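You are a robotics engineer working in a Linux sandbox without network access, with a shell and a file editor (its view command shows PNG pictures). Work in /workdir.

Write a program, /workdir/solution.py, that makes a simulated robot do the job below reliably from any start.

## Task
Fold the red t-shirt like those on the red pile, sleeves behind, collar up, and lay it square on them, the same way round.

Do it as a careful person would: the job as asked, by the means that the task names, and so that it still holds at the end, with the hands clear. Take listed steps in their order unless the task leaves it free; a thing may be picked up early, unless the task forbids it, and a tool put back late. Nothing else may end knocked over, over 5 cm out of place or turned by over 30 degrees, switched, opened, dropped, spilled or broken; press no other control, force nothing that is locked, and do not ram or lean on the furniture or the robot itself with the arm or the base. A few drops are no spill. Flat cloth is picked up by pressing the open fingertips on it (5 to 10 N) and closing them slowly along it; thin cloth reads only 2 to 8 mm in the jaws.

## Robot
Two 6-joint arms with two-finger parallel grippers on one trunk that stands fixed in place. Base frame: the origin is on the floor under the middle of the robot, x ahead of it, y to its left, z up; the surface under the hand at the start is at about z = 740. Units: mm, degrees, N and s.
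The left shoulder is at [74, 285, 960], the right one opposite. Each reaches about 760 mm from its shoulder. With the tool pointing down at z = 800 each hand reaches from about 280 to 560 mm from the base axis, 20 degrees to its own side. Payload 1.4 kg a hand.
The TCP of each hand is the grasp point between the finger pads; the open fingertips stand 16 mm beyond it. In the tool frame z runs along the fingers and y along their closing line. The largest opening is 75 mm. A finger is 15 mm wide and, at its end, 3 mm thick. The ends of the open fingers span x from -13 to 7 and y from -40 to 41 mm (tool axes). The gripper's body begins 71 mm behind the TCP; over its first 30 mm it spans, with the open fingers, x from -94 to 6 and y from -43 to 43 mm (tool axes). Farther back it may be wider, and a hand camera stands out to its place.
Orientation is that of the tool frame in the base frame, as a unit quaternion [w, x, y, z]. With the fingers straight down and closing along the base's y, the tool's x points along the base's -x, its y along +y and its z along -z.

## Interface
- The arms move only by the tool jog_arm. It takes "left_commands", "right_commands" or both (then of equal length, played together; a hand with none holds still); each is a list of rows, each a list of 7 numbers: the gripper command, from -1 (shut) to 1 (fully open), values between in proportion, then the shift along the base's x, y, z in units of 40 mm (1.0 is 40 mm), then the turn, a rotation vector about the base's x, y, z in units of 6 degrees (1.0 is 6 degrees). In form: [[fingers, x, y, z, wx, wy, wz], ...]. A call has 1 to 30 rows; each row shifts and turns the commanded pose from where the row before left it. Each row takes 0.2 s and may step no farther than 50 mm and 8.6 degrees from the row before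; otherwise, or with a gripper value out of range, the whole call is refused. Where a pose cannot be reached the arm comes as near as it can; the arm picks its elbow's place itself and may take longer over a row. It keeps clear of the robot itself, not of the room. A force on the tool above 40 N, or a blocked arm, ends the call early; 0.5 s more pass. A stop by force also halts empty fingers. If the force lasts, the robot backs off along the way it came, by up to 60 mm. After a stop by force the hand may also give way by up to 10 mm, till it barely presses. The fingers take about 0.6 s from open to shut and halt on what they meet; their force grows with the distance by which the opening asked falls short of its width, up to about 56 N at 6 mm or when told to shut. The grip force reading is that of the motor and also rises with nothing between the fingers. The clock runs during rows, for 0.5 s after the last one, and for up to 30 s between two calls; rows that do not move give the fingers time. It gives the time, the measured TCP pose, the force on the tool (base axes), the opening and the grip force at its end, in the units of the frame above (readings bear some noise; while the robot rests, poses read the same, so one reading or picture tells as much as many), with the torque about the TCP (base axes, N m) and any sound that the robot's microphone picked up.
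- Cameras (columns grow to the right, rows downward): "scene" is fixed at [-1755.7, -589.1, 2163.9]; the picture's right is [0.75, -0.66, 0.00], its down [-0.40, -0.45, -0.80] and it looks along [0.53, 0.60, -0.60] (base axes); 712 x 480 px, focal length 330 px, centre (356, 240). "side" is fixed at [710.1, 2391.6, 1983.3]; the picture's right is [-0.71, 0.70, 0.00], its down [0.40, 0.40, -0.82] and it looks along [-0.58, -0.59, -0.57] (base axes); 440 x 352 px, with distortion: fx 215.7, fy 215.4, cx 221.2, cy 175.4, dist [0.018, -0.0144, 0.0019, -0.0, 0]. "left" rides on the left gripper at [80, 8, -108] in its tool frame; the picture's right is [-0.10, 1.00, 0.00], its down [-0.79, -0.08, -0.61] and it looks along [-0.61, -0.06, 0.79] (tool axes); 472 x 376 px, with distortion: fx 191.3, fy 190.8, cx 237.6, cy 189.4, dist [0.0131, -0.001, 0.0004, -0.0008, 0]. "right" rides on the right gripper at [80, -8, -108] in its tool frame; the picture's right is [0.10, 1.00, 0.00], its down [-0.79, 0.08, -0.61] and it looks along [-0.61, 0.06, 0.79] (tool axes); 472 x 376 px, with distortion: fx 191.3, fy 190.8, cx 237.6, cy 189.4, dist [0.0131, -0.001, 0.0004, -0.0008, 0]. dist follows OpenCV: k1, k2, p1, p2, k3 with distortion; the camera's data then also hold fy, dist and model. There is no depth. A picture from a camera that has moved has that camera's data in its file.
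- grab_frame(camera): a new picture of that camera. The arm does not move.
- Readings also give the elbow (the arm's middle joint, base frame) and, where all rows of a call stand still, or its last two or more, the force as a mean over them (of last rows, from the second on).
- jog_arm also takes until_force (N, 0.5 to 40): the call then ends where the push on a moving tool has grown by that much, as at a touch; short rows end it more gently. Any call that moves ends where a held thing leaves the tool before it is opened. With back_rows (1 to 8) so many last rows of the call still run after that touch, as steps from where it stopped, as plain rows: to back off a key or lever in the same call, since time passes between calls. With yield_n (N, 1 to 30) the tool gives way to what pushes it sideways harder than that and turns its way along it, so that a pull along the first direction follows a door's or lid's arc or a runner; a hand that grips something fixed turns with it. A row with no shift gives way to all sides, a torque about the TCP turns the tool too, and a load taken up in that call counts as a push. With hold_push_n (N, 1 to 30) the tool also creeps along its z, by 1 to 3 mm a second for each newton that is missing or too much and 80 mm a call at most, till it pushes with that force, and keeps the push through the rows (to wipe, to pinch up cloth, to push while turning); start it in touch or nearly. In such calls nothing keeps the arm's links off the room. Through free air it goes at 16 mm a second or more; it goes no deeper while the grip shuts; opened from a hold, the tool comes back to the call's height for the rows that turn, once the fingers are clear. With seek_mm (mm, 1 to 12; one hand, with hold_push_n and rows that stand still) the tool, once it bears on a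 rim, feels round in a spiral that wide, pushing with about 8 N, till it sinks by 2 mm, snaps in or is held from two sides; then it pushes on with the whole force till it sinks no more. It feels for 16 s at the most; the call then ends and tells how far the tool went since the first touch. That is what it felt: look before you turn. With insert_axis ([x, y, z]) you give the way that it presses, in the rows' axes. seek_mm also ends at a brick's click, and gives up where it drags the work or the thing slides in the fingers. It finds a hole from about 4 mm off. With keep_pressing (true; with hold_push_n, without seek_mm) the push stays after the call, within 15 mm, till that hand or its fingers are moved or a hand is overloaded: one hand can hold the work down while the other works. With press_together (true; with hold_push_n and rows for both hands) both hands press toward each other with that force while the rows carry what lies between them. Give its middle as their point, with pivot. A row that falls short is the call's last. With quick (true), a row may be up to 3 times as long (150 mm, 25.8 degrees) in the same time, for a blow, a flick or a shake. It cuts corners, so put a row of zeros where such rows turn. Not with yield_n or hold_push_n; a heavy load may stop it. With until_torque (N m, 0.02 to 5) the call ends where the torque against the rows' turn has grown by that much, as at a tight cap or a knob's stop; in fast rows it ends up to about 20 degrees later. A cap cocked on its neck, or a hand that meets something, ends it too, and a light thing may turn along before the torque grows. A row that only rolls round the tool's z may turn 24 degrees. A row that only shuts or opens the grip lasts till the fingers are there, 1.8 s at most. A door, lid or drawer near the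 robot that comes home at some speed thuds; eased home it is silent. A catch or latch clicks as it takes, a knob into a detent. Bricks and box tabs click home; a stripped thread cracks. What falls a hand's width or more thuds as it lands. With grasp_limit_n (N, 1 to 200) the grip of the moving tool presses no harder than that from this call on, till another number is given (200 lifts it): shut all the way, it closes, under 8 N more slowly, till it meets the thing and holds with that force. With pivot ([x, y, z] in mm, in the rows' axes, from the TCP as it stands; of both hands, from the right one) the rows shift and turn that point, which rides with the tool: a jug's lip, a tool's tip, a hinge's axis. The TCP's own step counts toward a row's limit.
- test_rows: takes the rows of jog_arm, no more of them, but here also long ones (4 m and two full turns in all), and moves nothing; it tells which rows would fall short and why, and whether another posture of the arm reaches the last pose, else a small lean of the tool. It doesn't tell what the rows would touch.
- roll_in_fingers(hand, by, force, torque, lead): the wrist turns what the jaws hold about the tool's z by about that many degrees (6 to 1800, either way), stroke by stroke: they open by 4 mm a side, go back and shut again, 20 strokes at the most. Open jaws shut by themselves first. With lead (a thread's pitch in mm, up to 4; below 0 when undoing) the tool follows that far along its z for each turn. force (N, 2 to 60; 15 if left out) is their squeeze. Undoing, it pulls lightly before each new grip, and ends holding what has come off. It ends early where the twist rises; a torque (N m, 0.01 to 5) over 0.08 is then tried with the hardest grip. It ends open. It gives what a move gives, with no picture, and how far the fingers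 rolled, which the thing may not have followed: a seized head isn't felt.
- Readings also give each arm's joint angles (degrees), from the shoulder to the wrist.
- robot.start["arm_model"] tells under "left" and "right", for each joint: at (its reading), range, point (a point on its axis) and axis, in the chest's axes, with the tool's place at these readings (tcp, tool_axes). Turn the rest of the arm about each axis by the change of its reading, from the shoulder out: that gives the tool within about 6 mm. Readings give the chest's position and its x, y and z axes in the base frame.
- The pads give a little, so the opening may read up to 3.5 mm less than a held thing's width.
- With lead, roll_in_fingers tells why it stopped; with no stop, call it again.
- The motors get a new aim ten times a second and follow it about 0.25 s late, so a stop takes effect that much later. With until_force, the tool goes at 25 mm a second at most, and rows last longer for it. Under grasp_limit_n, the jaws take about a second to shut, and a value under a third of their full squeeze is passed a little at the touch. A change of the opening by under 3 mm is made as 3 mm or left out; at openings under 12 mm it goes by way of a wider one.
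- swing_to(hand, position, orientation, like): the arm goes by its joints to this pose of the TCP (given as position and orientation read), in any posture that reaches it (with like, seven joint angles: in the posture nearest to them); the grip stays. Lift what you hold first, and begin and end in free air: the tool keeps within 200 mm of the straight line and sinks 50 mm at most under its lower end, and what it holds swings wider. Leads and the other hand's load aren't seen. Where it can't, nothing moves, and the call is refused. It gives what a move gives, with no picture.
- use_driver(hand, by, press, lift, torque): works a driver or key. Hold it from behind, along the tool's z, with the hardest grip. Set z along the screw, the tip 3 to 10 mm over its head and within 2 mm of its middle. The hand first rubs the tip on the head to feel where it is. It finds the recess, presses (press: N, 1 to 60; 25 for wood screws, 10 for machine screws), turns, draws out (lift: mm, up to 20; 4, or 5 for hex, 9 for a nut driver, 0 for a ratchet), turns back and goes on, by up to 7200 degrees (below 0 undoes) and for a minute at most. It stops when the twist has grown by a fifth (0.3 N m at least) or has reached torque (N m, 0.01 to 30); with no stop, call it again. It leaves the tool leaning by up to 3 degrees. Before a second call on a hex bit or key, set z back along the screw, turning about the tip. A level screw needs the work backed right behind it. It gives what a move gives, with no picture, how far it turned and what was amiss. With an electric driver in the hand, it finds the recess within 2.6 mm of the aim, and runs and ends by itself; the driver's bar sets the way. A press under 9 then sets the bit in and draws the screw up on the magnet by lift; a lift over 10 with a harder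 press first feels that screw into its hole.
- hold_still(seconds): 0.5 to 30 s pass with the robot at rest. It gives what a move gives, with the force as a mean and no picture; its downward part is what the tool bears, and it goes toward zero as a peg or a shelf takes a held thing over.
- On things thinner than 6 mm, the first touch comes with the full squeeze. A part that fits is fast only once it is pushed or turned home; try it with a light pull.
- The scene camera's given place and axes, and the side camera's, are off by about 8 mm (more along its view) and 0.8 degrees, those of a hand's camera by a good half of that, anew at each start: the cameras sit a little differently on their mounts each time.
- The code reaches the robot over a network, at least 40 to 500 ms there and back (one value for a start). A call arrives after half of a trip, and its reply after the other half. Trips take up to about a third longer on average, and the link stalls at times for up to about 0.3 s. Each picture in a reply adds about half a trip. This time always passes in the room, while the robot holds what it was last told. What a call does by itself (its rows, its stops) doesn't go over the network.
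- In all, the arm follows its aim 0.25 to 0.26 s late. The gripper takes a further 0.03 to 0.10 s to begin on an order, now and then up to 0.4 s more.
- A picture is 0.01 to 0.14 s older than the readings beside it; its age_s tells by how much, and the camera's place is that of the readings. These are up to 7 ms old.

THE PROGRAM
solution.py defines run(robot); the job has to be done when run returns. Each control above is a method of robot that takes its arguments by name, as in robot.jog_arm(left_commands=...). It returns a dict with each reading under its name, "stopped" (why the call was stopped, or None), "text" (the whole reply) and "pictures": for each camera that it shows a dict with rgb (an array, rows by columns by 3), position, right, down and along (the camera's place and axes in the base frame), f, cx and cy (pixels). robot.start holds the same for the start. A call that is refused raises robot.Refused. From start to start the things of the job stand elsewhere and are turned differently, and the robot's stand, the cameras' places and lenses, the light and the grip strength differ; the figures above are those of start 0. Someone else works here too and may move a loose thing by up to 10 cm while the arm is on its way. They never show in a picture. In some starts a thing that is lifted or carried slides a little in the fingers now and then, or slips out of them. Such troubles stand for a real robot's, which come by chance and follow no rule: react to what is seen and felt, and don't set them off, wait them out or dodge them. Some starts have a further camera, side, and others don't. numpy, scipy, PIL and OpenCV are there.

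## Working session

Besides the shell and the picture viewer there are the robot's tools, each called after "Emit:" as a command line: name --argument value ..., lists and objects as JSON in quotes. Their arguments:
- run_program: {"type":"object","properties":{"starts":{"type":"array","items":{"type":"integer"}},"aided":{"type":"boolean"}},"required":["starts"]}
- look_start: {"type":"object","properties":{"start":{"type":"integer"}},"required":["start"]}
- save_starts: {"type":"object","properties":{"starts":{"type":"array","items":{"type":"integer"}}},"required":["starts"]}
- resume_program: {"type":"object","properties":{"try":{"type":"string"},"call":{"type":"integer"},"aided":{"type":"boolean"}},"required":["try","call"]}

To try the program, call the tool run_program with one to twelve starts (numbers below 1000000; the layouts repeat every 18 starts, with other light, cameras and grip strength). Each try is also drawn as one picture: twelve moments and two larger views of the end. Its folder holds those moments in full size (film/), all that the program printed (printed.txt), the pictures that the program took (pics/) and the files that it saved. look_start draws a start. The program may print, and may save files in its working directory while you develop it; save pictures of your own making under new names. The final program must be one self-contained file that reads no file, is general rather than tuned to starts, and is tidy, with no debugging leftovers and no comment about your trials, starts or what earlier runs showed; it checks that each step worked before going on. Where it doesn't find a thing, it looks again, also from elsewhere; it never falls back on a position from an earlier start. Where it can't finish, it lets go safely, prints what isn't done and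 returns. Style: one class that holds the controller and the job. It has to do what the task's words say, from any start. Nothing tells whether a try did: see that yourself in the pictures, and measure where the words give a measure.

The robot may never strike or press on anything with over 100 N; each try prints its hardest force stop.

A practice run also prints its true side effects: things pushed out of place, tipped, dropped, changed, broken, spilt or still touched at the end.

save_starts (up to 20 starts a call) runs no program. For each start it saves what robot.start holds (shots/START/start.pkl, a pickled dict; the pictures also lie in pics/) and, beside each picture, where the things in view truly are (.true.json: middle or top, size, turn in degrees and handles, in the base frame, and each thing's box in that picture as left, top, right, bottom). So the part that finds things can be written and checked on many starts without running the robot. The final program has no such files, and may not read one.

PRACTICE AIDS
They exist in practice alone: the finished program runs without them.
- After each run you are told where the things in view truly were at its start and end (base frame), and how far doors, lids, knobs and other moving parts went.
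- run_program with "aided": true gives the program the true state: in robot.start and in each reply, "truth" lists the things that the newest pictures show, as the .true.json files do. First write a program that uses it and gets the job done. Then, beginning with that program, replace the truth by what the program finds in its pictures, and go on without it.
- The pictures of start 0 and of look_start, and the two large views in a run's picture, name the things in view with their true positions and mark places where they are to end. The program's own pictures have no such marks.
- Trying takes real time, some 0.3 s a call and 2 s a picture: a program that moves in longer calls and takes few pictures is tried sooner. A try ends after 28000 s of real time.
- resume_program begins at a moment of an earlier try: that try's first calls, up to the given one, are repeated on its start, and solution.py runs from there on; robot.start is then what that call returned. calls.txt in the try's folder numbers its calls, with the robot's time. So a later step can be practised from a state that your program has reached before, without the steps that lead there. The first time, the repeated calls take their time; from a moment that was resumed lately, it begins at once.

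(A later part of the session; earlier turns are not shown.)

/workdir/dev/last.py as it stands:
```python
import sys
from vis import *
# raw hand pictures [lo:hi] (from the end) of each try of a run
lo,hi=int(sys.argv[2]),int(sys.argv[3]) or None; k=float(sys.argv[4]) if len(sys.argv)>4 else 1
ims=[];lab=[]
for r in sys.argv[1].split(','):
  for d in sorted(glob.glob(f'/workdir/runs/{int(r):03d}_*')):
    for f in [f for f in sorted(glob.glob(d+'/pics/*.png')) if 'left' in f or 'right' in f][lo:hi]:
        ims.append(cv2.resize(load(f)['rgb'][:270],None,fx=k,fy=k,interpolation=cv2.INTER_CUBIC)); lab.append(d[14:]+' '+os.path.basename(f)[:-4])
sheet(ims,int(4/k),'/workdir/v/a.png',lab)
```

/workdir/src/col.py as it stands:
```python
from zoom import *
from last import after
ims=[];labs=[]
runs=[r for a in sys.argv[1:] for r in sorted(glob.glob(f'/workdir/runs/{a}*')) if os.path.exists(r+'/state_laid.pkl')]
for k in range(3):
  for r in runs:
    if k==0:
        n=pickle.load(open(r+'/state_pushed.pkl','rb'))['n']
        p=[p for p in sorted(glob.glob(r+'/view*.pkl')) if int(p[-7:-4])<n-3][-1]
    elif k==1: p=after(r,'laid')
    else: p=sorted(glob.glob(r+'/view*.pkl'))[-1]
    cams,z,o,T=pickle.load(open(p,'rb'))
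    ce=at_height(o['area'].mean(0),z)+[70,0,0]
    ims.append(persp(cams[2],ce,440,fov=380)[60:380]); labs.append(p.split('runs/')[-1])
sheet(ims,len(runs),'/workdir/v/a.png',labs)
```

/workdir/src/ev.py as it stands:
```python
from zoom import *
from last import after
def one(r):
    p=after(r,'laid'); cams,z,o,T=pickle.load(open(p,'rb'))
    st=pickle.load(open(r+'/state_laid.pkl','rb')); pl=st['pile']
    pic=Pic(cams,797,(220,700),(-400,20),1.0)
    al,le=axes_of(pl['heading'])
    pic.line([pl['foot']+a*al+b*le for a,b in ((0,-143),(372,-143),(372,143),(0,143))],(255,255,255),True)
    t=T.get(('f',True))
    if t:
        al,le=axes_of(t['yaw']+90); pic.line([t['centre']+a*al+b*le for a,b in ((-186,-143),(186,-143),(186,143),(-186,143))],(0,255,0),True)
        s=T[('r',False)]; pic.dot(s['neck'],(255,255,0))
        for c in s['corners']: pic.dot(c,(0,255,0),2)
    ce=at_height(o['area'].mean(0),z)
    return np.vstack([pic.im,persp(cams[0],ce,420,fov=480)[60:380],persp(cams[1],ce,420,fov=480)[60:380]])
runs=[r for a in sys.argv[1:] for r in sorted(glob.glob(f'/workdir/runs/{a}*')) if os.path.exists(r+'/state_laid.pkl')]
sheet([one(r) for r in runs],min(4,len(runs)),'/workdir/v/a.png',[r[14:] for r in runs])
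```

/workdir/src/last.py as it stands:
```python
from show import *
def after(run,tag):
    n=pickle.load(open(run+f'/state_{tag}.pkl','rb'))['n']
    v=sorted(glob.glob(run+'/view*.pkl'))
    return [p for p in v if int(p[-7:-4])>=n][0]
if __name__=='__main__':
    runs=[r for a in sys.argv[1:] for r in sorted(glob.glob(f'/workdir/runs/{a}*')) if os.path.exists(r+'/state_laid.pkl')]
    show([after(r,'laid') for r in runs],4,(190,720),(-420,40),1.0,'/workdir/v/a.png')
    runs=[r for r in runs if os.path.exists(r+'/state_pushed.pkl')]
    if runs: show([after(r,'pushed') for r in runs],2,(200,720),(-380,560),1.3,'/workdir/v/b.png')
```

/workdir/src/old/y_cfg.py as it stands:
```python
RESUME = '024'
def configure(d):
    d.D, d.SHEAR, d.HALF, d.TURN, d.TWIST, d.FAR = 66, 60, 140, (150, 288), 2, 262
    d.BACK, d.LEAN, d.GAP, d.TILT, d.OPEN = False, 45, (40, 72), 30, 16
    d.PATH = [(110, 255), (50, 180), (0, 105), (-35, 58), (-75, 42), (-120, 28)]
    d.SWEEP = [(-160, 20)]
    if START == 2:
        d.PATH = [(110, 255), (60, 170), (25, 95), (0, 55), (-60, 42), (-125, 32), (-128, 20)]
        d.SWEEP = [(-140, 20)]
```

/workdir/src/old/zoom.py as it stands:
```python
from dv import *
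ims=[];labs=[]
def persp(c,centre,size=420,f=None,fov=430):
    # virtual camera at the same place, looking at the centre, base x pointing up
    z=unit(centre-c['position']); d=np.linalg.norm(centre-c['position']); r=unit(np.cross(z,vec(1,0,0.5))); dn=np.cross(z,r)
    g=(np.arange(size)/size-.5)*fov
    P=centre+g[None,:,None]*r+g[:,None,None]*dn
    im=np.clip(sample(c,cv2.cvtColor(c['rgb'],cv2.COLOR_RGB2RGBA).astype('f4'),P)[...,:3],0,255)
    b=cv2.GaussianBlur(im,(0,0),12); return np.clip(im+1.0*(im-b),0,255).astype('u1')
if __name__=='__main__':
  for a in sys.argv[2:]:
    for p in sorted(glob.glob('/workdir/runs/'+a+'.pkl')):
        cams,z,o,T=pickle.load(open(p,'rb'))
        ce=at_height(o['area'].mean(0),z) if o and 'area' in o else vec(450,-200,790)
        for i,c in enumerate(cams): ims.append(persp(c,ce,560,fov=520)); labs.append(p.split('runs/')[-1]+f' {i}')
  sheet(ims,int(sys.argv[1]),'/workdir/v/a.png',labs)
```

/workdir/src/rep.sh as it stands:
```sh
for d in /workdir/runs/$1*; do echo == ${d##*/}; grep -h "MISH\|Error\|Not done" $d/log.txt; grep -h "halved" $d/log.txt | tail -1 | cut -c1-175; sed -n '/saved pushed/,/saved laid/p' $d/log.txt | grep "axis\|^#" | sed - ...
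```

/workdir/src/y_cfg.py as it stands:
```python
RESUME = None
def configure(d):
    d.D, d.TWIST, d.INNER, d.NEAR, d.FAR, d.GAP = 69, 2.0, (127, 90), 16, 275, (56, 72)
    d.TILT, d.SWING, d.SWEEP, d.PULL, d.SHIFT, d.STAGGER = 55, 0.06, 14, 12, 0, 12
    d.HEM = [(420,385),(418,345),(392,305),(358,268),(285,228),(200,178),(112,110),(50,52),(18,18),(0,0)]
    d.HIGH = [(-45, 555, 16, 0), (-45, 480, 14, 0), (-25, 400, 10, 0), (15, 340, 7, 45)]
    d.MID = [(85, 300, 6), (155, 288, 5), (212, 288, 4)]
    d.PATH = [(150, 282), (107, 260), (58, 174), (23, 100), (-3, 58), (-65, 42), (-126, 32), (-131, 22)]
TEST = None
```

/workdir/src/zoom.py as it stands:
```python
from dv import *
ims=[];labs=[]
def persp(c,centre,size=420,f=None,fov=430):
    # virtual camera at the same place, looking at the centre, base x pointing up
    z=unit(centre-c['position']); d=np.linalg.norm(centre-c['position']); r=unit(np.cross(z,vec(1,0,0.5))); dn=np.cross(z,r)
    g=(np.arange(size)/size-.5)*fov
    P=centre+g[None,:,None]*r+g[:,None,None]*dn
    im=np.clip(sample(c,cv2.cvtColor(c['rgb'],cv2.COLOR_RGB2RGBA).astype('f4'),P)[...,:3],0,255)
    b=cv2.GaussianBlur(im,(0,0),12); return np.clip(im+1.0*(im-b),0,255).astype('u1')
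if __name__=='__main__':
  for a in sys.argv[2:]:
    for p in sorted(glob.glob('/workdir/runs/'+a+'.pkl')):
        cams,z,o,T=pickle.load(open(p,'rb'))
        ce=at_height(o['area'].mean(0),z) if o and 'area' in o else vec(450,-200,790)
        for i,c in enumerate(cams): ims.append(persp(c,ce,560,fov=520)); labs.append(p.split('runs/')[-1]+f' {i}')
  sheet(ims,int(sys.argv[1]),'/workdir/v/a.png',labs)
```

```bash
cd /workdir/src; cat > y_full.py <<'E'
RESUME = None
def configure(d):
    d.D, d.TWIST, d.INNER, d.NEAR, d.FAR, d.GAP = 70, 2.0, (115, 86), 16, 275, (56, 72)
    d.TILT, d.SWING, d.SWEEP, d.PULL, d.SHIFT, d.STAGGER = 55, 0.06, 14, 12, 0, 4
    d.HEM = [(420,385),(418,345),(392,305),(358,268),(285,228),(200,178),(112,110),(50,52),(18,18),(0,0)]
    d.HIGH = [(-45, 547, 16, 0), (-45, 472, 14, 0), (-25, 392, 10, 0), (15, 332, 7, 45)]
    d.MID = [(85, 294, 6), (155, 282, 5), (212, 282, 4)]
    d.PATH = [(152, 276), (110, 254), (63, 170), (30, 98), (6, 57), (-52, 42), (-109, 32), (-114, 22)]
TEST = None
E
cp y_full.py y_cfg.py; sh ../mk; python3 fake.py 9 | tail -22
```

```text
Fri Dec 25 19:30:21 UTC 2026
[2: arm 268 body 7 table 66 dq 4] [285 293 771] [225 -113 771]
[8: arm 268 body 7 table 66 dq 11] [285 293 881] [225 -113 881]
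-- fold_hem 47
   pinch at [409 296 740][90 0] [423 -118 740][90 0]
-- push 82
   tool z [ 74.2  -5.9 -66.8] gap 14.0 from [ 595.9 -717.9  747.9] reach 0111111
-- push 100
   tool z [ 14.3   7.9 -98.6] gap 56.8 from [ 537.  -557.2  745.5] reach 0111111
-- pinch_side 124
[13: arm 182 body 155 table 94 dq 24] [278 330 966] [524 102 827]
   pinch at [534 101 744][-5 39]
   pinch at [274 109 740][0 0]
-- fold_onto_pile 141
== reverse 70
== down 71
[9: arm 76 body 24 table 76 dq 6] [257 -261 909] [538 -384 899]
[8: arm 509 body 166 table 188 dq 25] [258 330 1016] [254 -300 1046]
-- push 171
   tool z [ -0.8  -8.7 -99.6] gap 64.0 from [408.6   6.9 741.1] reach 1111111
-- push 189
   tool z [ -0.4  -8.7 -99.6] gap 64.0 from [ 484.7 -159.7  741.1] reach 1111111
sim 206 cpu 33
```

Emit:
run_program --starts '[63,54,65,51]' --aided true

```text
start 63: the program ran to its end; ended at 333 s after 175 calls; force stops 0; side effects: none; picture: runs/035_start63/film.png
truly, at the start (base frame, mm): red t-shirt middle [493.0, -38.0, 756.0], its own corners (two of the hem, then the upper outer ends) [[562.0, 346.0, 743.0], [637.0, -15.0, 742.0], [613.0, -142.0, 741.0], [531.0, -199.0, 741.0]], the middle of its top edge [316.0, -201.0, 746.0], 32% lying open
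truly, at the end (base frame, mm): red t-shirt middle [561.0, -515.0, 791.0], its own corners (two of the hem, then the upper outer ends) [[688.0, -481.0, 783.0], [661.0, -581.0, 800.0], [622.0, -485.0, 795.0], [636.0, -553.0, 784.0]], the middle of its top edge [718.0, -530.0, 782.0], 29% lying open; folded red t-shirt middle [564.0, -512.0, 769.0], turned -92.0 degrees; folded red t-shirt middle [566.0, -514.0, 749.0], turned -92.0 degrees

start 54: the program ran to its end; ended at 340 s after 188 calls; force stops 0; side effects: none; picture: runs/035_start54/film.png
truly, at the start (base frame, mm): red t-shirt middle [386.0, -118.0, 756.0], its own corners (two of the hem, then the upper outer ends) [[383.0, 272.0, 743.0], [523.0, -69.0, 742.0], [523.0, -199.0, 741.0], [453.0, -269.0, 741.0]], the middle of its top edge [242.0, -311.0, 746.0], 33% lying open; folded red t-shirt middle [495.0, -555.0, 769.0], turned -88.0 degrees; folded red t-shirt middle [500.0, -550.0, 749.0], turned -90.0 degrees
truly, at the end (base frame, mm): red t-shirt middle [490.0, -539.0, 791.0], its own corners (two of the hem, then the upper outer ends) [[617.0, -482.0, 783.0], [598.0, -581.0, 790.0], [550.0, -496.0, 786.0], [559.0, -566.0, 790.0]], the middle of its top edge [645.0, -539.0, 781.0], 29% lying open; folded red t-shirt middle [504.0, -542.0, 769.0], turned -88.0 degrees; folded red t-shirt middle [505.0, -539.0, 749.0], turned -88.0 degrees

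start 65: the program ran to its end; ended at 340 s after 189 calls; force stops 0; side effects: none; picture: runs/035_start65/film.png
truly, at the start (base frame, mm): red t-shirt middle [459.0, -65.0, 756.0], its own corners (two of the hem, then the upper outer ends) [[547.0, 315.0, 743.0], [604.0, -49.0, 742.0], [574.0, -175.0, 741.0], [489.0, -228.0, 741.0]], the middle of its top edge [274.0, -219.0, 746.0], 33% lying open
truly, at the end (base frame, mm): red t-shirt middle [497.0, -523.0, 792.0], its own corners (two of the hem, then the upper outer ends) [[610.0, -494.0, 781.0], [606.0, -571.0, 797.0], [555.0, -482.0, 791.0], [559.0, -548.0, 780.0]], the middle of its top edge [658.0, -533.0, 781.0], 29% lying open; folded red t-shirt middle [509.0, -529.0, 769.0], turned -89.0 degrees; folded red t-shirt middle [509.0, -527.0, 749.0], turned -89.0 degrees

start 51: the program ran to its end; ended at 335 s after 188 calls; force stops 0; side effects: none; picture: runs/035_start51/film.png
truly, at the start (base frame, mm): red t-shirt middle [387.0, -48.0, 756.0], its own corners (two of the hem, then the upper outer ends) [[406.0, 342.0, 743.0], [527.0, -7.0, 742.0], [519.0, -136.0, 741.0], [446.0, -203.0, 741.0]], the middle of its top edge [232.0, -233.0, 746.0], 33% lying open
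truly, at the end (base frame, mm): red t-shirt middle [479.0, -541.0, 792.0], its own corners (two of the hem, then the upper outer ends) [[631.0, -469.0, 781.0], [592.0, -566.0, 793.0], [532.0, -515.0, 789.0], [527.0, -580.0, 787.0]], the middle of its top edge [650.0, -543.0, 781.0], 28% lying open; folded red t-shirt middle [493.0, -546.0, 769.0], turned -87.0 degrees; folded red t-shirt middle [492.0, -542.0, 749.0], turned -88.0 degrees
```

```bash
cd /workdir/src; sh rep.sh 035; python3 col.py 035; cp ../v/a.png ../v/b.png; python3 ev.py 035
```

```text
== 035_start51
   view119 halved {'heading': -3.8, 'foot': array([281.2, 238.9,   0. ]), 'width': 529.1, 'length': 349.7} [630 196 742][631 440 752] [544 0 742] [474 -32 741] [544 514 690] o
 [617.9 126.2]] axis -7.9 weft -3.0 warp -6.0
#125 1086s t226.9 r[544 93 748] e[9 10 20] w6.0
#126 1107s t229.0 r[543 96 762] e[-1 2 1] w5.1
#131 1244s t242.7 l[381 11 1324] e[9 0 -13] w3.9 r[617 -77 1327] e[-7 8 -5] w5.1
   LAY down REL NR[-173 -109] FR[135 -116] FL[146 153] NL[-172 145] neck [151 -3] own [141 75] [96 -23] [40 33] [32 -31] top 822.0
   REL NR[-173 -120] FR[140 -114] FL[146 154] NL[-171 146] neck [153 -2] own [141 75] [97 -21] [40 34] [32 -31]
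   REL NR[-175 -122] FR[143 -118] FL[146 150] NL[-170 142] neck [157 -5] own [142 70] [98 -25] [41 29] [32 -36]
== 035_start54
   view119 halved {'heading': -5.0, 'foot': array([276.4, 236.3,   0. ]), 'width': 470.6, 'length': 363.9} [628 220 742][563 457 742] [526 3 742] [502 1 754] [509 469 634] ope
 [633.8 145.7]] axis -3.0 weft -3.0 warp -4.0
#125 994s t227.2 r[553 106 749] e[12 7 19] w7.3
#126 1015s t229.2 r[552 108 762] e[-1 2 0] w7.0
#131 1150s t243.5 l[379 12 1318] e[13 -1 -18] w4.5 r[624 -80 1330] e[-7 12 -4] w7.0
   LAY down REL NR[-173 -116] FR[155 -109] FL[159 152] NL[-174 137] neck [139 2] own [114 62] [90 -37] [47 49] [54 -20] top 824.0
   REL NR[-183 -125] FR[158 -117] FL[159 151] NL[-174 137] neck [139 2] own [115 62] [92 -37] [47 49] [55 -20]
   REL NR[-183 -132] FR[164 -120] FL[160 146] NL[-179 125] neck [141 -2] own [115 56] [93 -42] [48 44] [54 -26]
== 035_start63
   view120 halved {'heading': -4.2, 'foot': array([277.9, 233.8,   0. ]), 'width': 520.1, 'length': 359.3} [633 218 742][571 453 751] [548 19 742] [479 -17 748] [552 518 738] 
 [627.7 139.3]] axis -3.9 weft -2.5 warp -6.0
#126 1103s t237.5 r[550 99 749] e[8 8 20] w6.5
#127 1125s t239.4 r[551 102 766] e[0 3 5] w6.5
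#132 1317s t258.9 l[394 7 1327] e[7 -2 -10] w3.1 r[644 -90 1328] e[-3 6 -5] w6.5
   LAY down REL NR[-175 -119] FR[162 -121] FL[171 150] NL[-162 134] neck [152 -10] own [122 39] [96 -59] [57 33] [73 -35] top 831.0
   REL NR[-174 -128] FR[166 -125] FL[171 151] NL[-161 136] neck [152 -9] own [122 40] [99 -62] [57 33] [73 -35]
   REL NR[-173 -132] FR[171 -125] FL[171 147] NL[-160 133] neck [155 -13] own [123 35] [99 -66] [57 29] [73 -38]
== 035_start65
   view120 halved {'heading': -4.1, 'foot': array([276.6, 246.1,   0. ]), 'width': 526.3, 'length': 370.9} [640 185 742][571 439 742] [520 15 742] [490 -29 741] [533 450 741] 
 [633.7 133.3]] axis -3.6 weft -3.5 warp -5.0
#126 969s t222.6 r[547 98 749] e[9 8 19] w7.4
#127 990s t224.6 r[544 101 761] e[-3 2 0] w7.4
#132 1166s t243.3 l[390 2 1322] e[10 -2 -14] w3.4 r[630 -87 1333] e[-8 14 0] w7.4
   LAY down REL NR[-178 -104] FR[145 -119] FL[162 148] NL[-173 147] neck [147 -5] own [100 36] [88 -43] [46 51] [48 -16] top 824.0
   REL NR[-179 -117] FR[149 -123] FL[162 149] NL[-174 147] neck [147 -4] own [100 36] [93 -41] [46 51] [48 -16]
   REL NR[-178 -122] FR[155 -123] FL[162 146] NL[-171 143] neck [149 -7] own [102 33] [96 -44] [47 46] [50 -20]
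```

View /workdir/v/a.png

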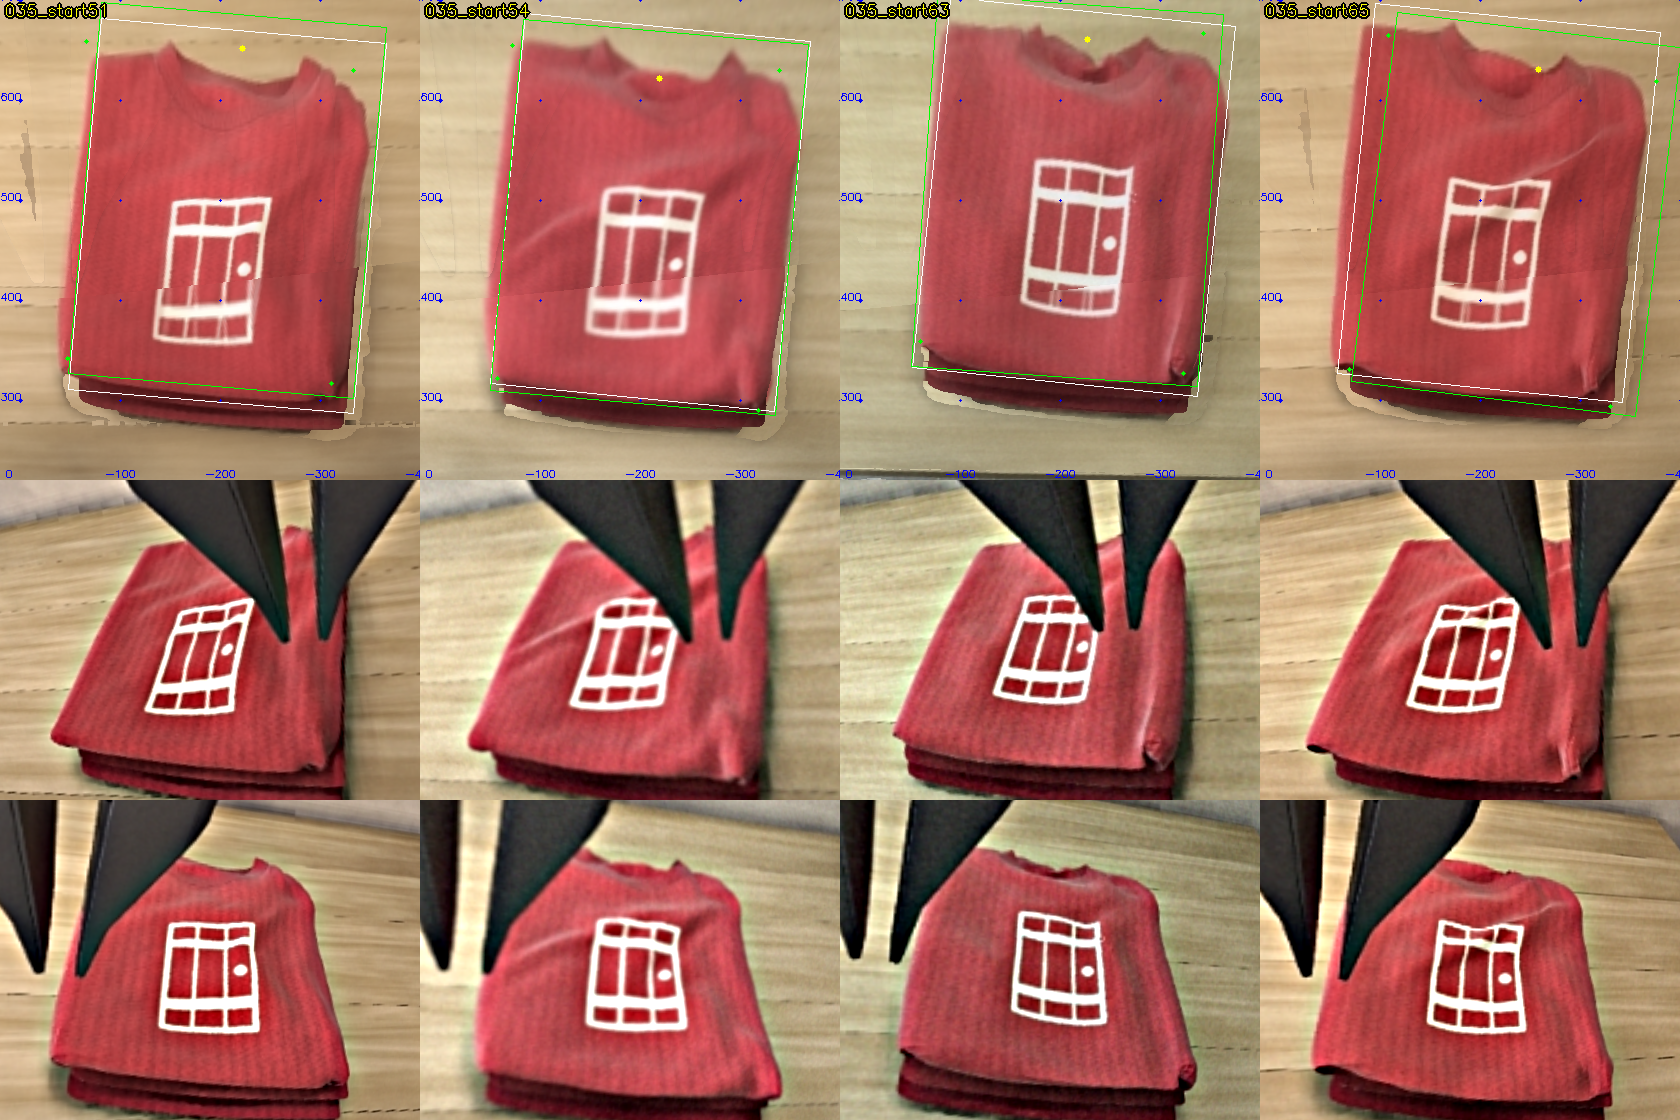

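View /workdir/v/b.png

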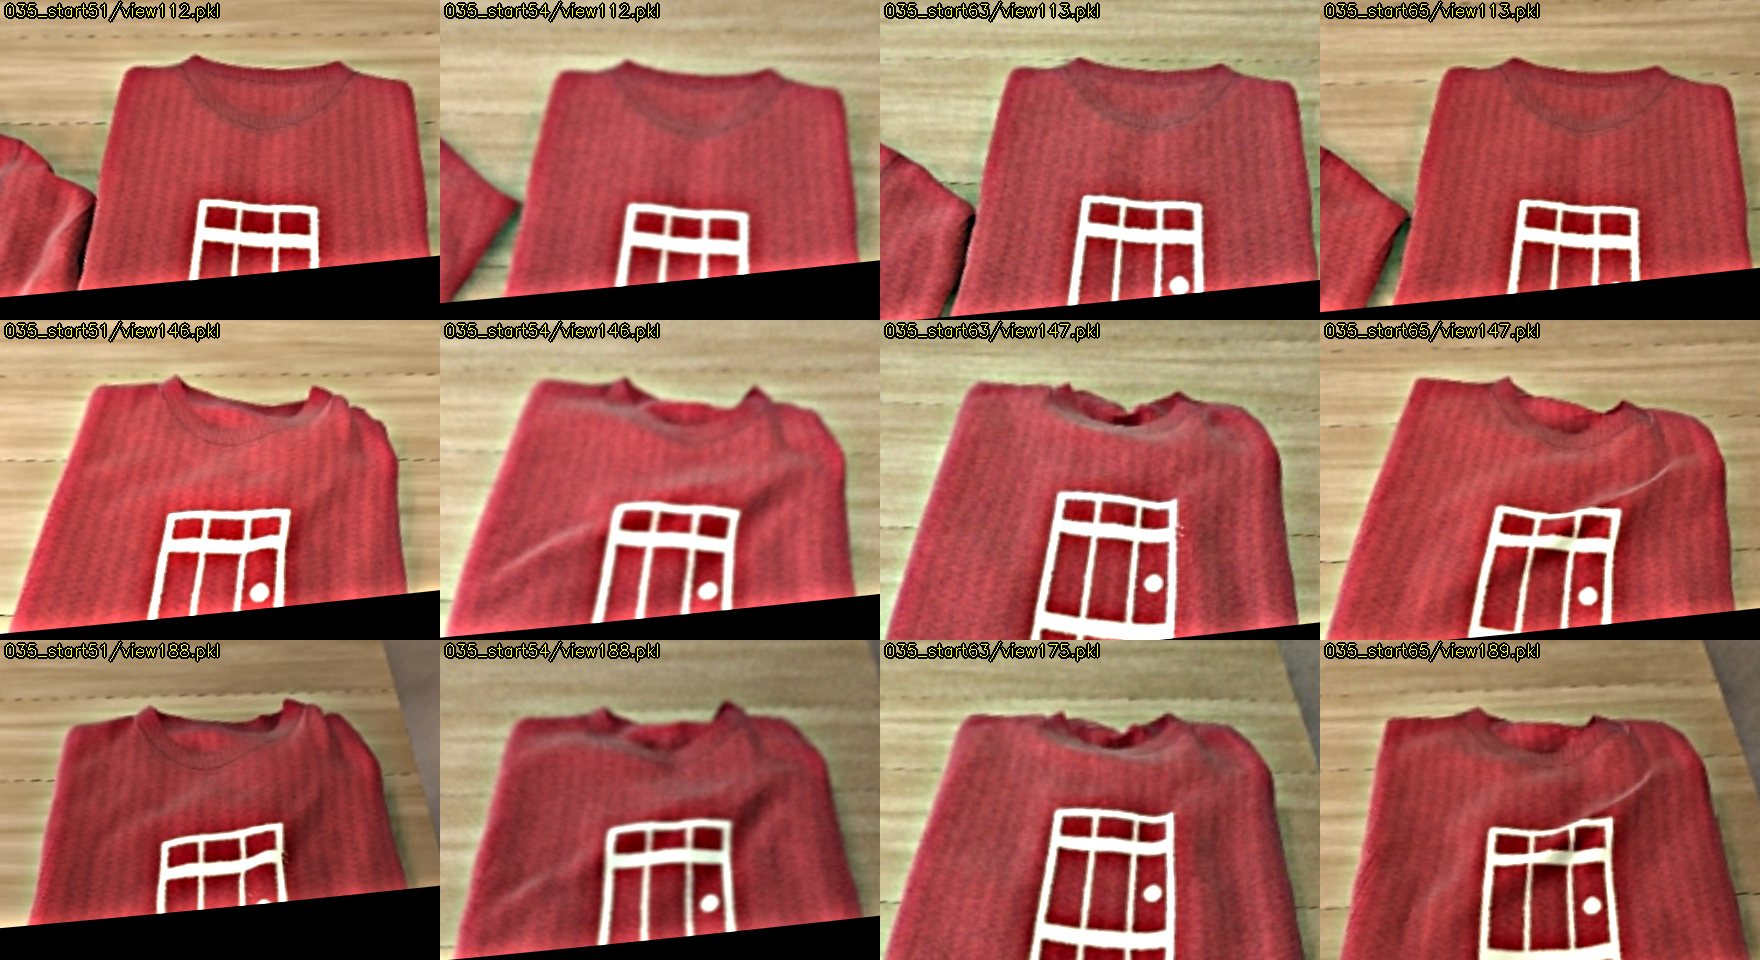

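```bash
cd /workdir/src; sh rep.sh 033 | grep -v "^#11[0-9]\|view" | cut -c1-150; python3 ev.py 033; cat ../runs/035_start65/log.txt | sed -n '/saved pushed/,/saved laid/p' | cut -c1-150
```

```text
== 033_start37
 [629.2 102.6]] axis -10.4 weft -8.0 warp -10.0
#98 883s t189.0 r[527 65 749] e[10 10 19] w7.0
#99 904s t191.0 r[523 66 756] e[-4 0 -4] w6.9
#104 1043s t204.2 l[337 19 1332] e[5 0 -4] w1.5 r[587 -66 1317] e[-5 5 -4] w6.7
   LAY down REL NR[-173 -131] FR[165 -115] FL[151 151] NL[-197 112] neck [167 18] own [50 -32] [120 -99] [81 33] [48 -18] top 823.0
   REL NR[-163 -134] FR[167 -120] FL[159 145] NL[-197 113] neck [167 18] own [50 -32] [121 -103] [81 34] [48 -18]
   REL NR[-165 -132] FR[168 -123] FL[161 140] NL[-195 114] neck [170 13] own [49 -35] [121 -107] [81 29] [47 -22]
== 033_start40
 [629.9 152. ]] axis -2.8 weft -3.0 warp -5.5
#120 1025s t216.3 l[365 15 1324] e[8 0 -13] w2.0 r[622 -76 1317] e[-4 6 -4] w6.4
   LAY down REL NR[-159 -133] FR[164 -142] FL[193 128] NL[-156 112] neck [184 8] own [136 23] [125 -78] [95 -77] [96 -7] top 821.0
   REL NR[-157 -139] FR[168 -146] FL[193 128] NL[-156 112] neck [184 8] own [136 24] [126 -75] [95 -77] [96 -7]
   REL NR[-159 -145] FR[165 -155] FL[194 120] NL[-155 105] neck [194 0] own [135 14] [125 -82] [94 -86] [96 -17]
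== 033_start52
 [649.7 157.7]] axis -3.1 weft 0.5 warp -1.5
#120 1017s t210.5 l[360 14 1325] e[10 -2 -12] w3.6 r[603 -66 1317] e[-5 7 -4] w4.9
   LAY down REL NR[-162 -138] FR[156 -117] FL[126 157] NL[-206 116] neck [166 6] own [92 95] [82 -43] [101 11] [10 -19] top 833.0
   REL NR[-168 -148] FR[168 -114] FL[126 157] NL[-206 117] neck [165 7] own [92 95] [82 -42] [100 11] [10 -19]
   REL NR[-169 -150] FR[169 -116] FL[127 150] NL[-206 115] neck [169 10] own [92 92] [82 -43] [101 10] [11 -20]
== 033_start53
 [619.  117.8]] axis -8.8 weft -7.0 warp -8.5
   LAY down REL NR[-178 -132] FR[146 -133] FL[163 134] NL[-191 119] neck [156 25] own [68 -26] [113 -89] [63 14] [42 -26] top 823.0
   REL NR[-165 -138] FR[149 -135] FL[163 135] NL[-191 122] neck [156 25] own [68 -26] [113 -88] [63 14] [42 -26]
   REL NR[-165 -141] FR[152 -136] FL[162 134] NL[-191 119] neck [170 22] own [68 -27] [116 -88] [63 14] [42 -28]
== saved pushed 120
   collar [[651.2 284.6]
 [633.7 133.3]] axis -3.6 weft -3.5 warp -5.0
   pinch at [538 90 744][-4 36]
#125 875s t212.5 r[543 91 749] e[4 1 16] w71.9
#126 969s t222.6 r[547 98 749] e[9 8 19] w7.4
#127 990s t224.6 r[544 101 761] e[-3 2 0] w7.4
#128 1009s t226.7 l[278 93 810] e[0 1 0] w56.4
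   pinch at [278 92 740][1 0]
#129 1022s t228.1 l[279 91 742] e[1 -2 15] w56.1
#130 1104s t237.2 l[280 88 742] e[2 -4 17] w6.5
#131 1157s t242.3 l[393 1 1325] e[7 -1 -12] w3.4 r[630 -84 1326] e[-3 14 -6] w7.4
#132 1166s t243.3 l[390 2 1322] e[10 -2 -14] w3.4 r[630 -87 1333] e[-8 14 0] w7.4
== hang 132
   truth [679 -151 1242] [631 -139 970] [647 -107 1277] [574 -99 1150] [604 -57 886]
#134 1238s t252.2 l[344 -181 1126] e[-22 -196 62] w3.1 r[601 -242 1123] e[-41 -210 59] w7.1
#135 1269s t255.6 l[362 15 1064] e[1 -4 0] w3.1 r[628 -24 1064] e[-3 0 -2] w7.1
== reverse 135
   truth [695 -67 951] [592 -215 792] [644 -60 992] [559 -73 873] [532 -258 780]
#138 1350s t262.9 l[313 -311 805] e[3 2 2] w3.1 r[577 -336 806] e[0 2 2] w7.1
== down 138
   truth [631 -259 783] [590 -213 781] [568 -289 801] [538 -191 792] [532 -258 780]
   LAY down REL NR[-178 -104] FR[145 -119] FL[162 148] NL[-173 147] neck [147 -5] own [100 36] [88 -43] [46 51] [48 -16] top 824.0
== saved laid 140
```

View /workdir/v/a.png

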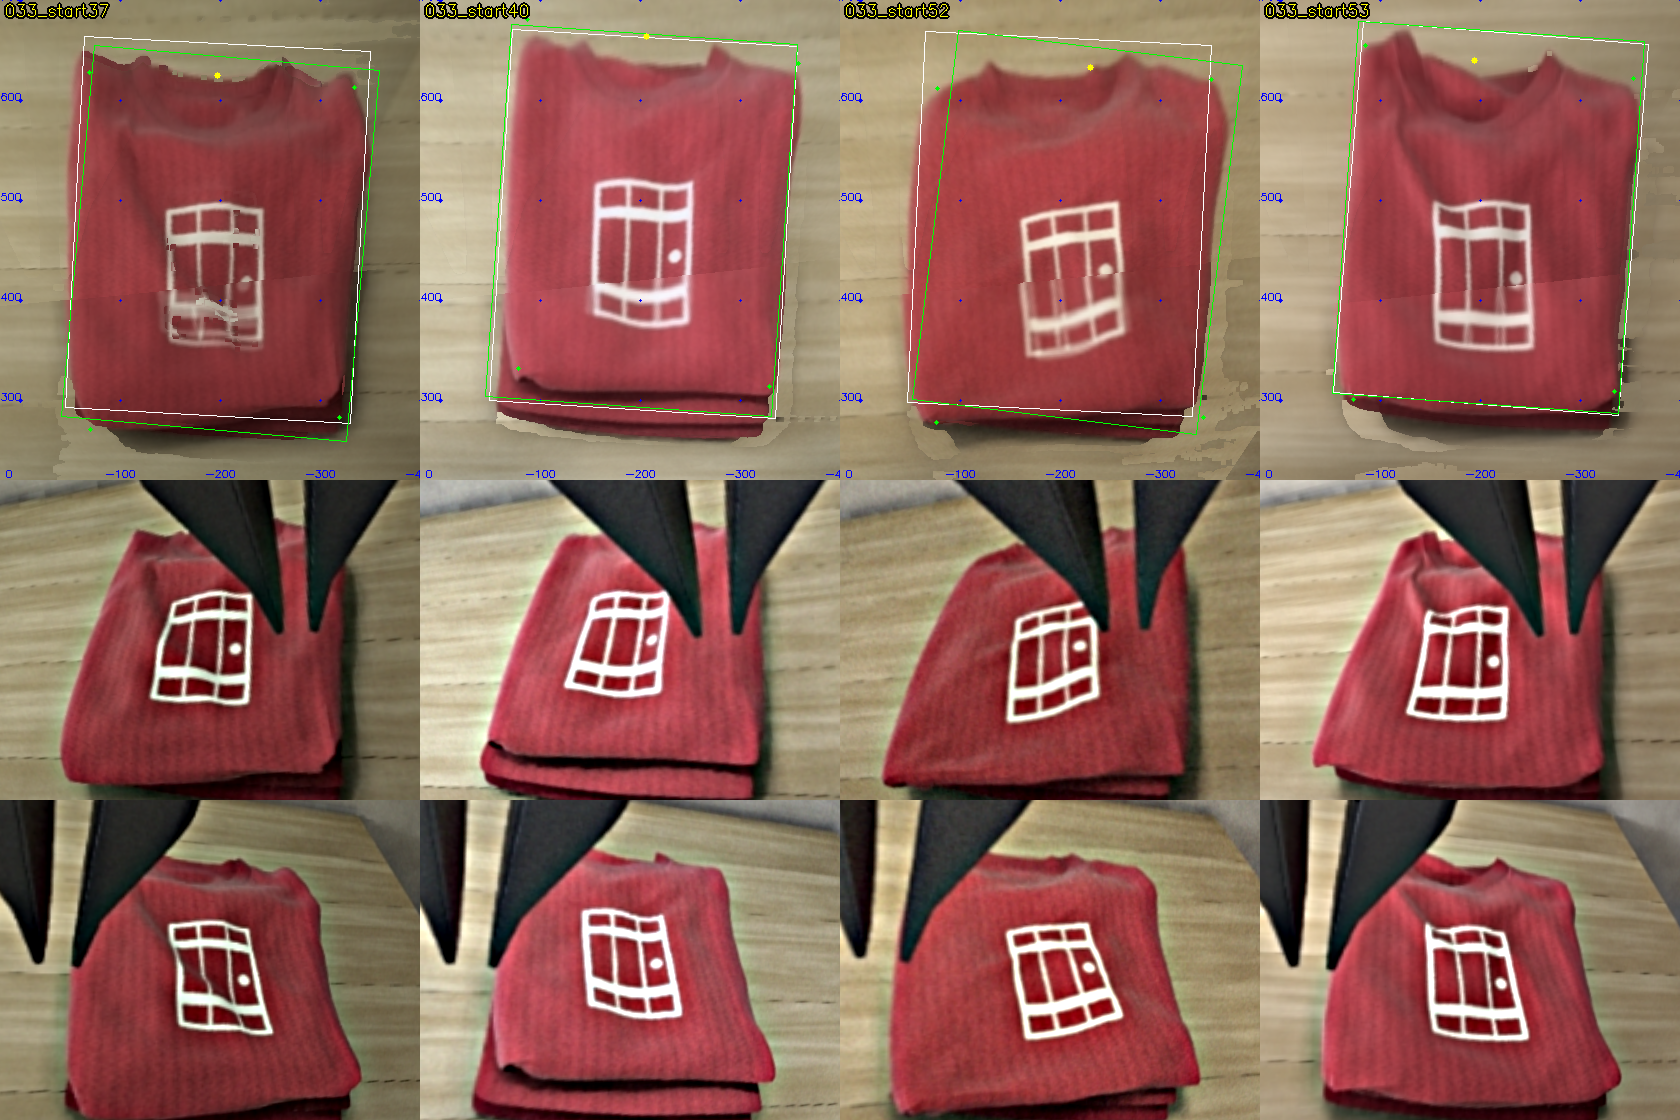

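```bash
cd /workdir/src; cat > y_full.py <<'E'
RESUME = None
def configure(d):
    d.D, d.TWIST, d.INNER, d.NEAR, d.FAR, d.GAP = 70, 2.0, (119, 95), 16, 275, (56, 72)
    d.TILT, d.SWING, d.SWEEP, d.PULL, d.SHIFT, d.STAGGER = 55, 0.06, 14, 12, 0, 3
    d.HEM = [(420,385),(418,345),(392,305),(358,268),(285,228),(200,178),(112,110),(50,52),(18,18),(0,0)]
    d.HIGH = [(-45, 553, 16, 0), (-45, 478, 14, 0), (-25, 398, 10, 0), (15, 338, 7, 45)]
    d.MID = [(85, 298, 6), (155, 286, 5), (210, 286, 4)]
    d.PATH = [(150, 280), (108, 258), (60, 173), (26, 100), (1, 58), (-58, 42), (-117, 32), (-122, 22)]
TEST = None
E
cp y_full.py y_cfg.py; sh ../mk
```

```text
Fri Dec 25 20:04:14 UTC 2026
```

Emit:
run_program --starts '[55,59,60,71]' --aided true

```text
start 55: the program ran to its end; ended at 238 s after 134 calls; force stops 0; side effects: none; picture: runs/036_start55/film.png
truly, at the start (base frame, mm): red t-shirt middle [389.0, 81.0, 756.0], its own corners (two of the hem, then the upper outer ends) [[336.0, 467.0, 743.0], [519.0, 147.0, 742.0], [535.0, 19.0, 741.0], [475.0, -60.0, 741.0]], the middle of its top edge [271.0, -129.0, 746.0], 32% lying open; folded red t-shirt middle [426.0, -353.0, 769.0], turned -98.0 degrees; folded red t-shirt middle [431.0, -353.0, 749.0], turned -100.0 degrees
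truly, at the end (base frame, mm): red t-shirt middle [415.0, -344.0, 792.0], its own corners (two of the hem, then the upper outer ends) [[504.0, -347.0, 784.0], [537.0, -454.0, 789.0], [483.0, -303.0, 795.0], [495.0, -389.0, 785.0]], the middle of its top edge [567.0, -363.0, 784.0], 29% lying open; folded red t-shirt middle [429.0, -346.0, 769.0], turned -96.0 degrees; folded red t-shirt middle [432.0, -353.0, 749.0], turned -97.0 degrees

start 59: the program ran to its end; ended at 327 s after 188 calls; force stops 0; side effects: none; picture: runs/036_start59/film.png
truly, at the start (base frame, mm): red t-shirt middle [408.0, -116.0, 756.0], its own corners (two of the hem, then the upper outer ends) [[370.0, 272.0, 743.0], [540.0, -55.0, 742.0], [551.0, -184.0, 741.0], [488.0, -261.0, 741.0]], the middle of its top edge [281.0, -321.0, 746.0], 33% lying open; folded red t-shirt middle [413.0, -582.0, 769.0], turned -82.0 degrees; folded red t-shirt middle [416.0, -570.0, 749.0], turned -84.0 degrees
truly, at the end (base frame, mm): red t-shirt middle [421.0, -585.0, 791.0], its own corners (two of the hem, then the upper outer ends) [[519.0, -554.0, 784.0], [534.0, -671.0, 791.0], [473.0, -560.0, 796.0], [490.0, -616.0, 780.0]], the middle of its top edge [606.0, -559.0, 781.0], 31% lying open; folded red t-shirt middle [434.0, -571.0, 769.0], turned -82.0 degrees; folded red t-shirt middle [432.0, -565.0, 749.0], turned -82.0 degrees

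start 60: the program ran to its end; ended at 358 s after 160 calls; force stops 0; side effects: none; picture: runs/036_start60/film.png
truly, at the start (base frame, mm): red t-shirt middle [451.0, 92.0, 756.0], its own corners (two of the hem, then the upper outer ends) [[417.0, 481.0, 743.0], [584.0, 152.0, 742.0], [594.0, 23.0, 741.0], [530.0, -53.0, 741.0]], the middle of its top edge [323.0, -112.0, 746.0], 33% lying open
truly, at the end (base frame, mm): red t-shirt middle [507.0, -421.0, 791.0], its own corners (two of the hem, then the upper outer ends) [[621.0, -385.0, 788.0], [630.0, -473.0, 784.0], [576.0, -377.0, 796.0], [581.0, -451.0, 780.0]], the middle of its top edge [669.0, -406.0, 784.0], 30% lying open; folded red t-shirt middle [517.0, -415.0, 769.0], turned -85.0 degrees; folded red t-shirt middle [520.0, -409.0, 749.0], turned -86.0 degrees

start 71: the program ran to its end; ended at 316 s after 148 calls; force stops 0; side effects: none; picture: runs/036_start71/film.png
truly, at the start (base frame, mm): red t-shirt middle [473.0, 101.0, 756.0], its own corners (two of the hem, then the upper outer ends) [[453.0, 490.0, 743.0], [608.0, 156.0, 742.0], [613.0, 26.0, 741.0], [547.0, -47.0, 741.0]], the middle of its top edge [337.0, -98.0, 746.0], 33% lying open; folded red t-shirt middle [491.0, -362.0, 769.0], turned -86.0 degrees; folded red t-shirt middle [495.0, -355.0, 749.0], turned -89.0 degrees
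truly, at the end (base frame, mm): red t-shirt middle [498.0, -356.0, 791.0], its own corners (two of the hem, then the upper outer ends) [[578.0, -345.0, 785.0], [613.0, -418.0, 794.0], [557.0, -318.0, 797.0], [582.0, -384.0, 781.0]], the middle of its top edge [661.0, -358.0, 781.0], 31% lying open; folded red t-shirt middle [500.0, -358.0, 769.0], turned -86.0 degrees; folded red t-shirt middle [503.0, -354.0, 749.0], turned -87.0 degrees
```

```bash
cd /workdir/src; sh rep.sh 036; python3 col.py 036; cp ../v/a.png ../v/b.png; python3 ev.py 036
```

```text
== 036_start55
   view092 halved {'heading': -3.0, 'foot': array([280.7, 248.5,   0. ]), 'width': 552.1, 'length': 372.2} [625 176 742][564 483 742] [538 18 747] [478 -34 767] [565 536 747] 
 [627.2 104.4]] axis -10.3 weft -8.5 warp -9.5
#98 801s t167.8 r[532 69 747] e[8 7 17] w7.3
#99 820s t169.8 r[529 71 759] e[-3 2 0] w6.7
#105 979s t184.9 l[371 9 1318] e[11 0 -19] w4.6 r[593 -70 1332] e[-9 9 -3] w6.8
   LAY down REL NR[-164 -120] FR[156 -116] FL[165 151] NL[-181 139] neck [136 1] own [75 11] [114 -89] [50 53] [71 -31] top 830.0
   REL NR[-160 -138] FR[158 -126] FL[165 149] NL[-181 138] neck [138 4] own [75 11] [119 -92] [51 52] [71 -31]
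   REL NR[-161 -142] FR[157 -130] FL[164 144] NL[-181 136] neck [139 -2] own [75 7] [119 -96] [49 48] [70 -36]
== 036_start59
   view119 halved {'heading': -4.2, 'foot': array([278.3, 218.2,   0. ]), 'width': 485.3, 'length': 367.3} [629 201 742][563 452 708] [512 22 750] [470 -17 741] [536 467 637] 
 [631.9 118.4]] axis -8.2 weft -5.0 warp -7.5
#125 884s t213.4 r[541 80 747] e[11 9 17] w7.1
#126 904s t215.3 r[539 83 762] e[-2 4 3] w7.0
#131 1073s t232.8 l[377 7 1323] e[9 -2 -14] w6.2 r[611 -80 1334] e[-9 9 -1] w7.0
   LAY down REL NR[-165 -133] FR[147 -129] FL[158 148] NL[-189 124] neck [156 -6] own [87 11] [78 -98] [41 12] [51 -46] top 829.0
   REL NR[-171 -142] FR[148 -143] FL[158 147] NL[-188 125] neck [158 -6] own [87 11] [86 -106] [41 12] [51 -46]
   REL NR[-173 -152] FR[151 -149] FL[164 134] NL[-188 123] neck [172 -12] own [87 5] [85 -113] [40 5] [49 -52]
== 036_start60
   view105 halved {'heading': -4.6, 'foot': array([279.2, 242.6,   0. ]), 'width': 513.2, 'length': 357.9} [642 214 742][541 444 741] [545 16 741] [485 -14 741] [572 499 756] 
 [629.8 137.6]] axis -5.4 weft -5.0 warp -5.5
#111 1017s t243.5 r[548 93 747] e[10 5 18] w5.8
#112 1033s t245.7 r[548 94 759] e[0 1 0] w5.5
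#117 1279s t266.4 l[377 10 1325] e[10 -2 -12] w6.0 r[624 -79 1331] e[-3 8 -3] w5.5
   LAY down REL NR[-168 -130] FR[150 -133] FL[161 152] NL[-175 119] neck [148 0] own [106 25] [105 -64] [62 38] [60 -36] top 828.0
   REL NR[-174 -141] FR[156 -140] FL[161 152] NL[-175 120] neck [149 0] own [106 26] [107 -64] [62 38] [60 -37]
   REL NR[-175 -146] FR[159 -144] FL[161 146] NL[-174 119] neck [152 -4] own [106 21] [108 -68] [62 33] [61 -41]
== 036_start71
   view107 halved {'heading': -2.6, 'foot': array([283.9, 226.5,   0. ]), 'width': 505.0, 'length': 377.9} [645 192 742][561 475 746] [565 35 741] [490 -7 741] [576 483 759] o
 [639.7 112.1]] axis -6.5 weft -6.5 warp -8.0
#113 896s t224.5 r[548 74 747] e[9 10 17] w6.4
#114 919s t226.8 r[548 76 763] e[0 2 4] w6.2
#119 1151s t250.8 l[379 9 1325] e[8 -3 -12] w3.5 r[617 -77 1331] e[-6 7 -3] w6.2
   LAY down REL NR[-169 -114] FR[143 -137] FL[178 150] NL[-171 133] neck [159 -11] own [80 9] [108 -68] [61 36] [80 -31] top 827.0
   REL NR[-164 -128] FR[143 -140] FL[178 150] NL[-171 133] neck [160 -11] own [80 9] [109 -68] [61 37] [80 -31]
   REL NR[-166 -127] FR[143 -140] FL[177 148] NL[-171 133] neck [161 -11] own [79 8] [109 -68] [60 36] [80 -32]
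```

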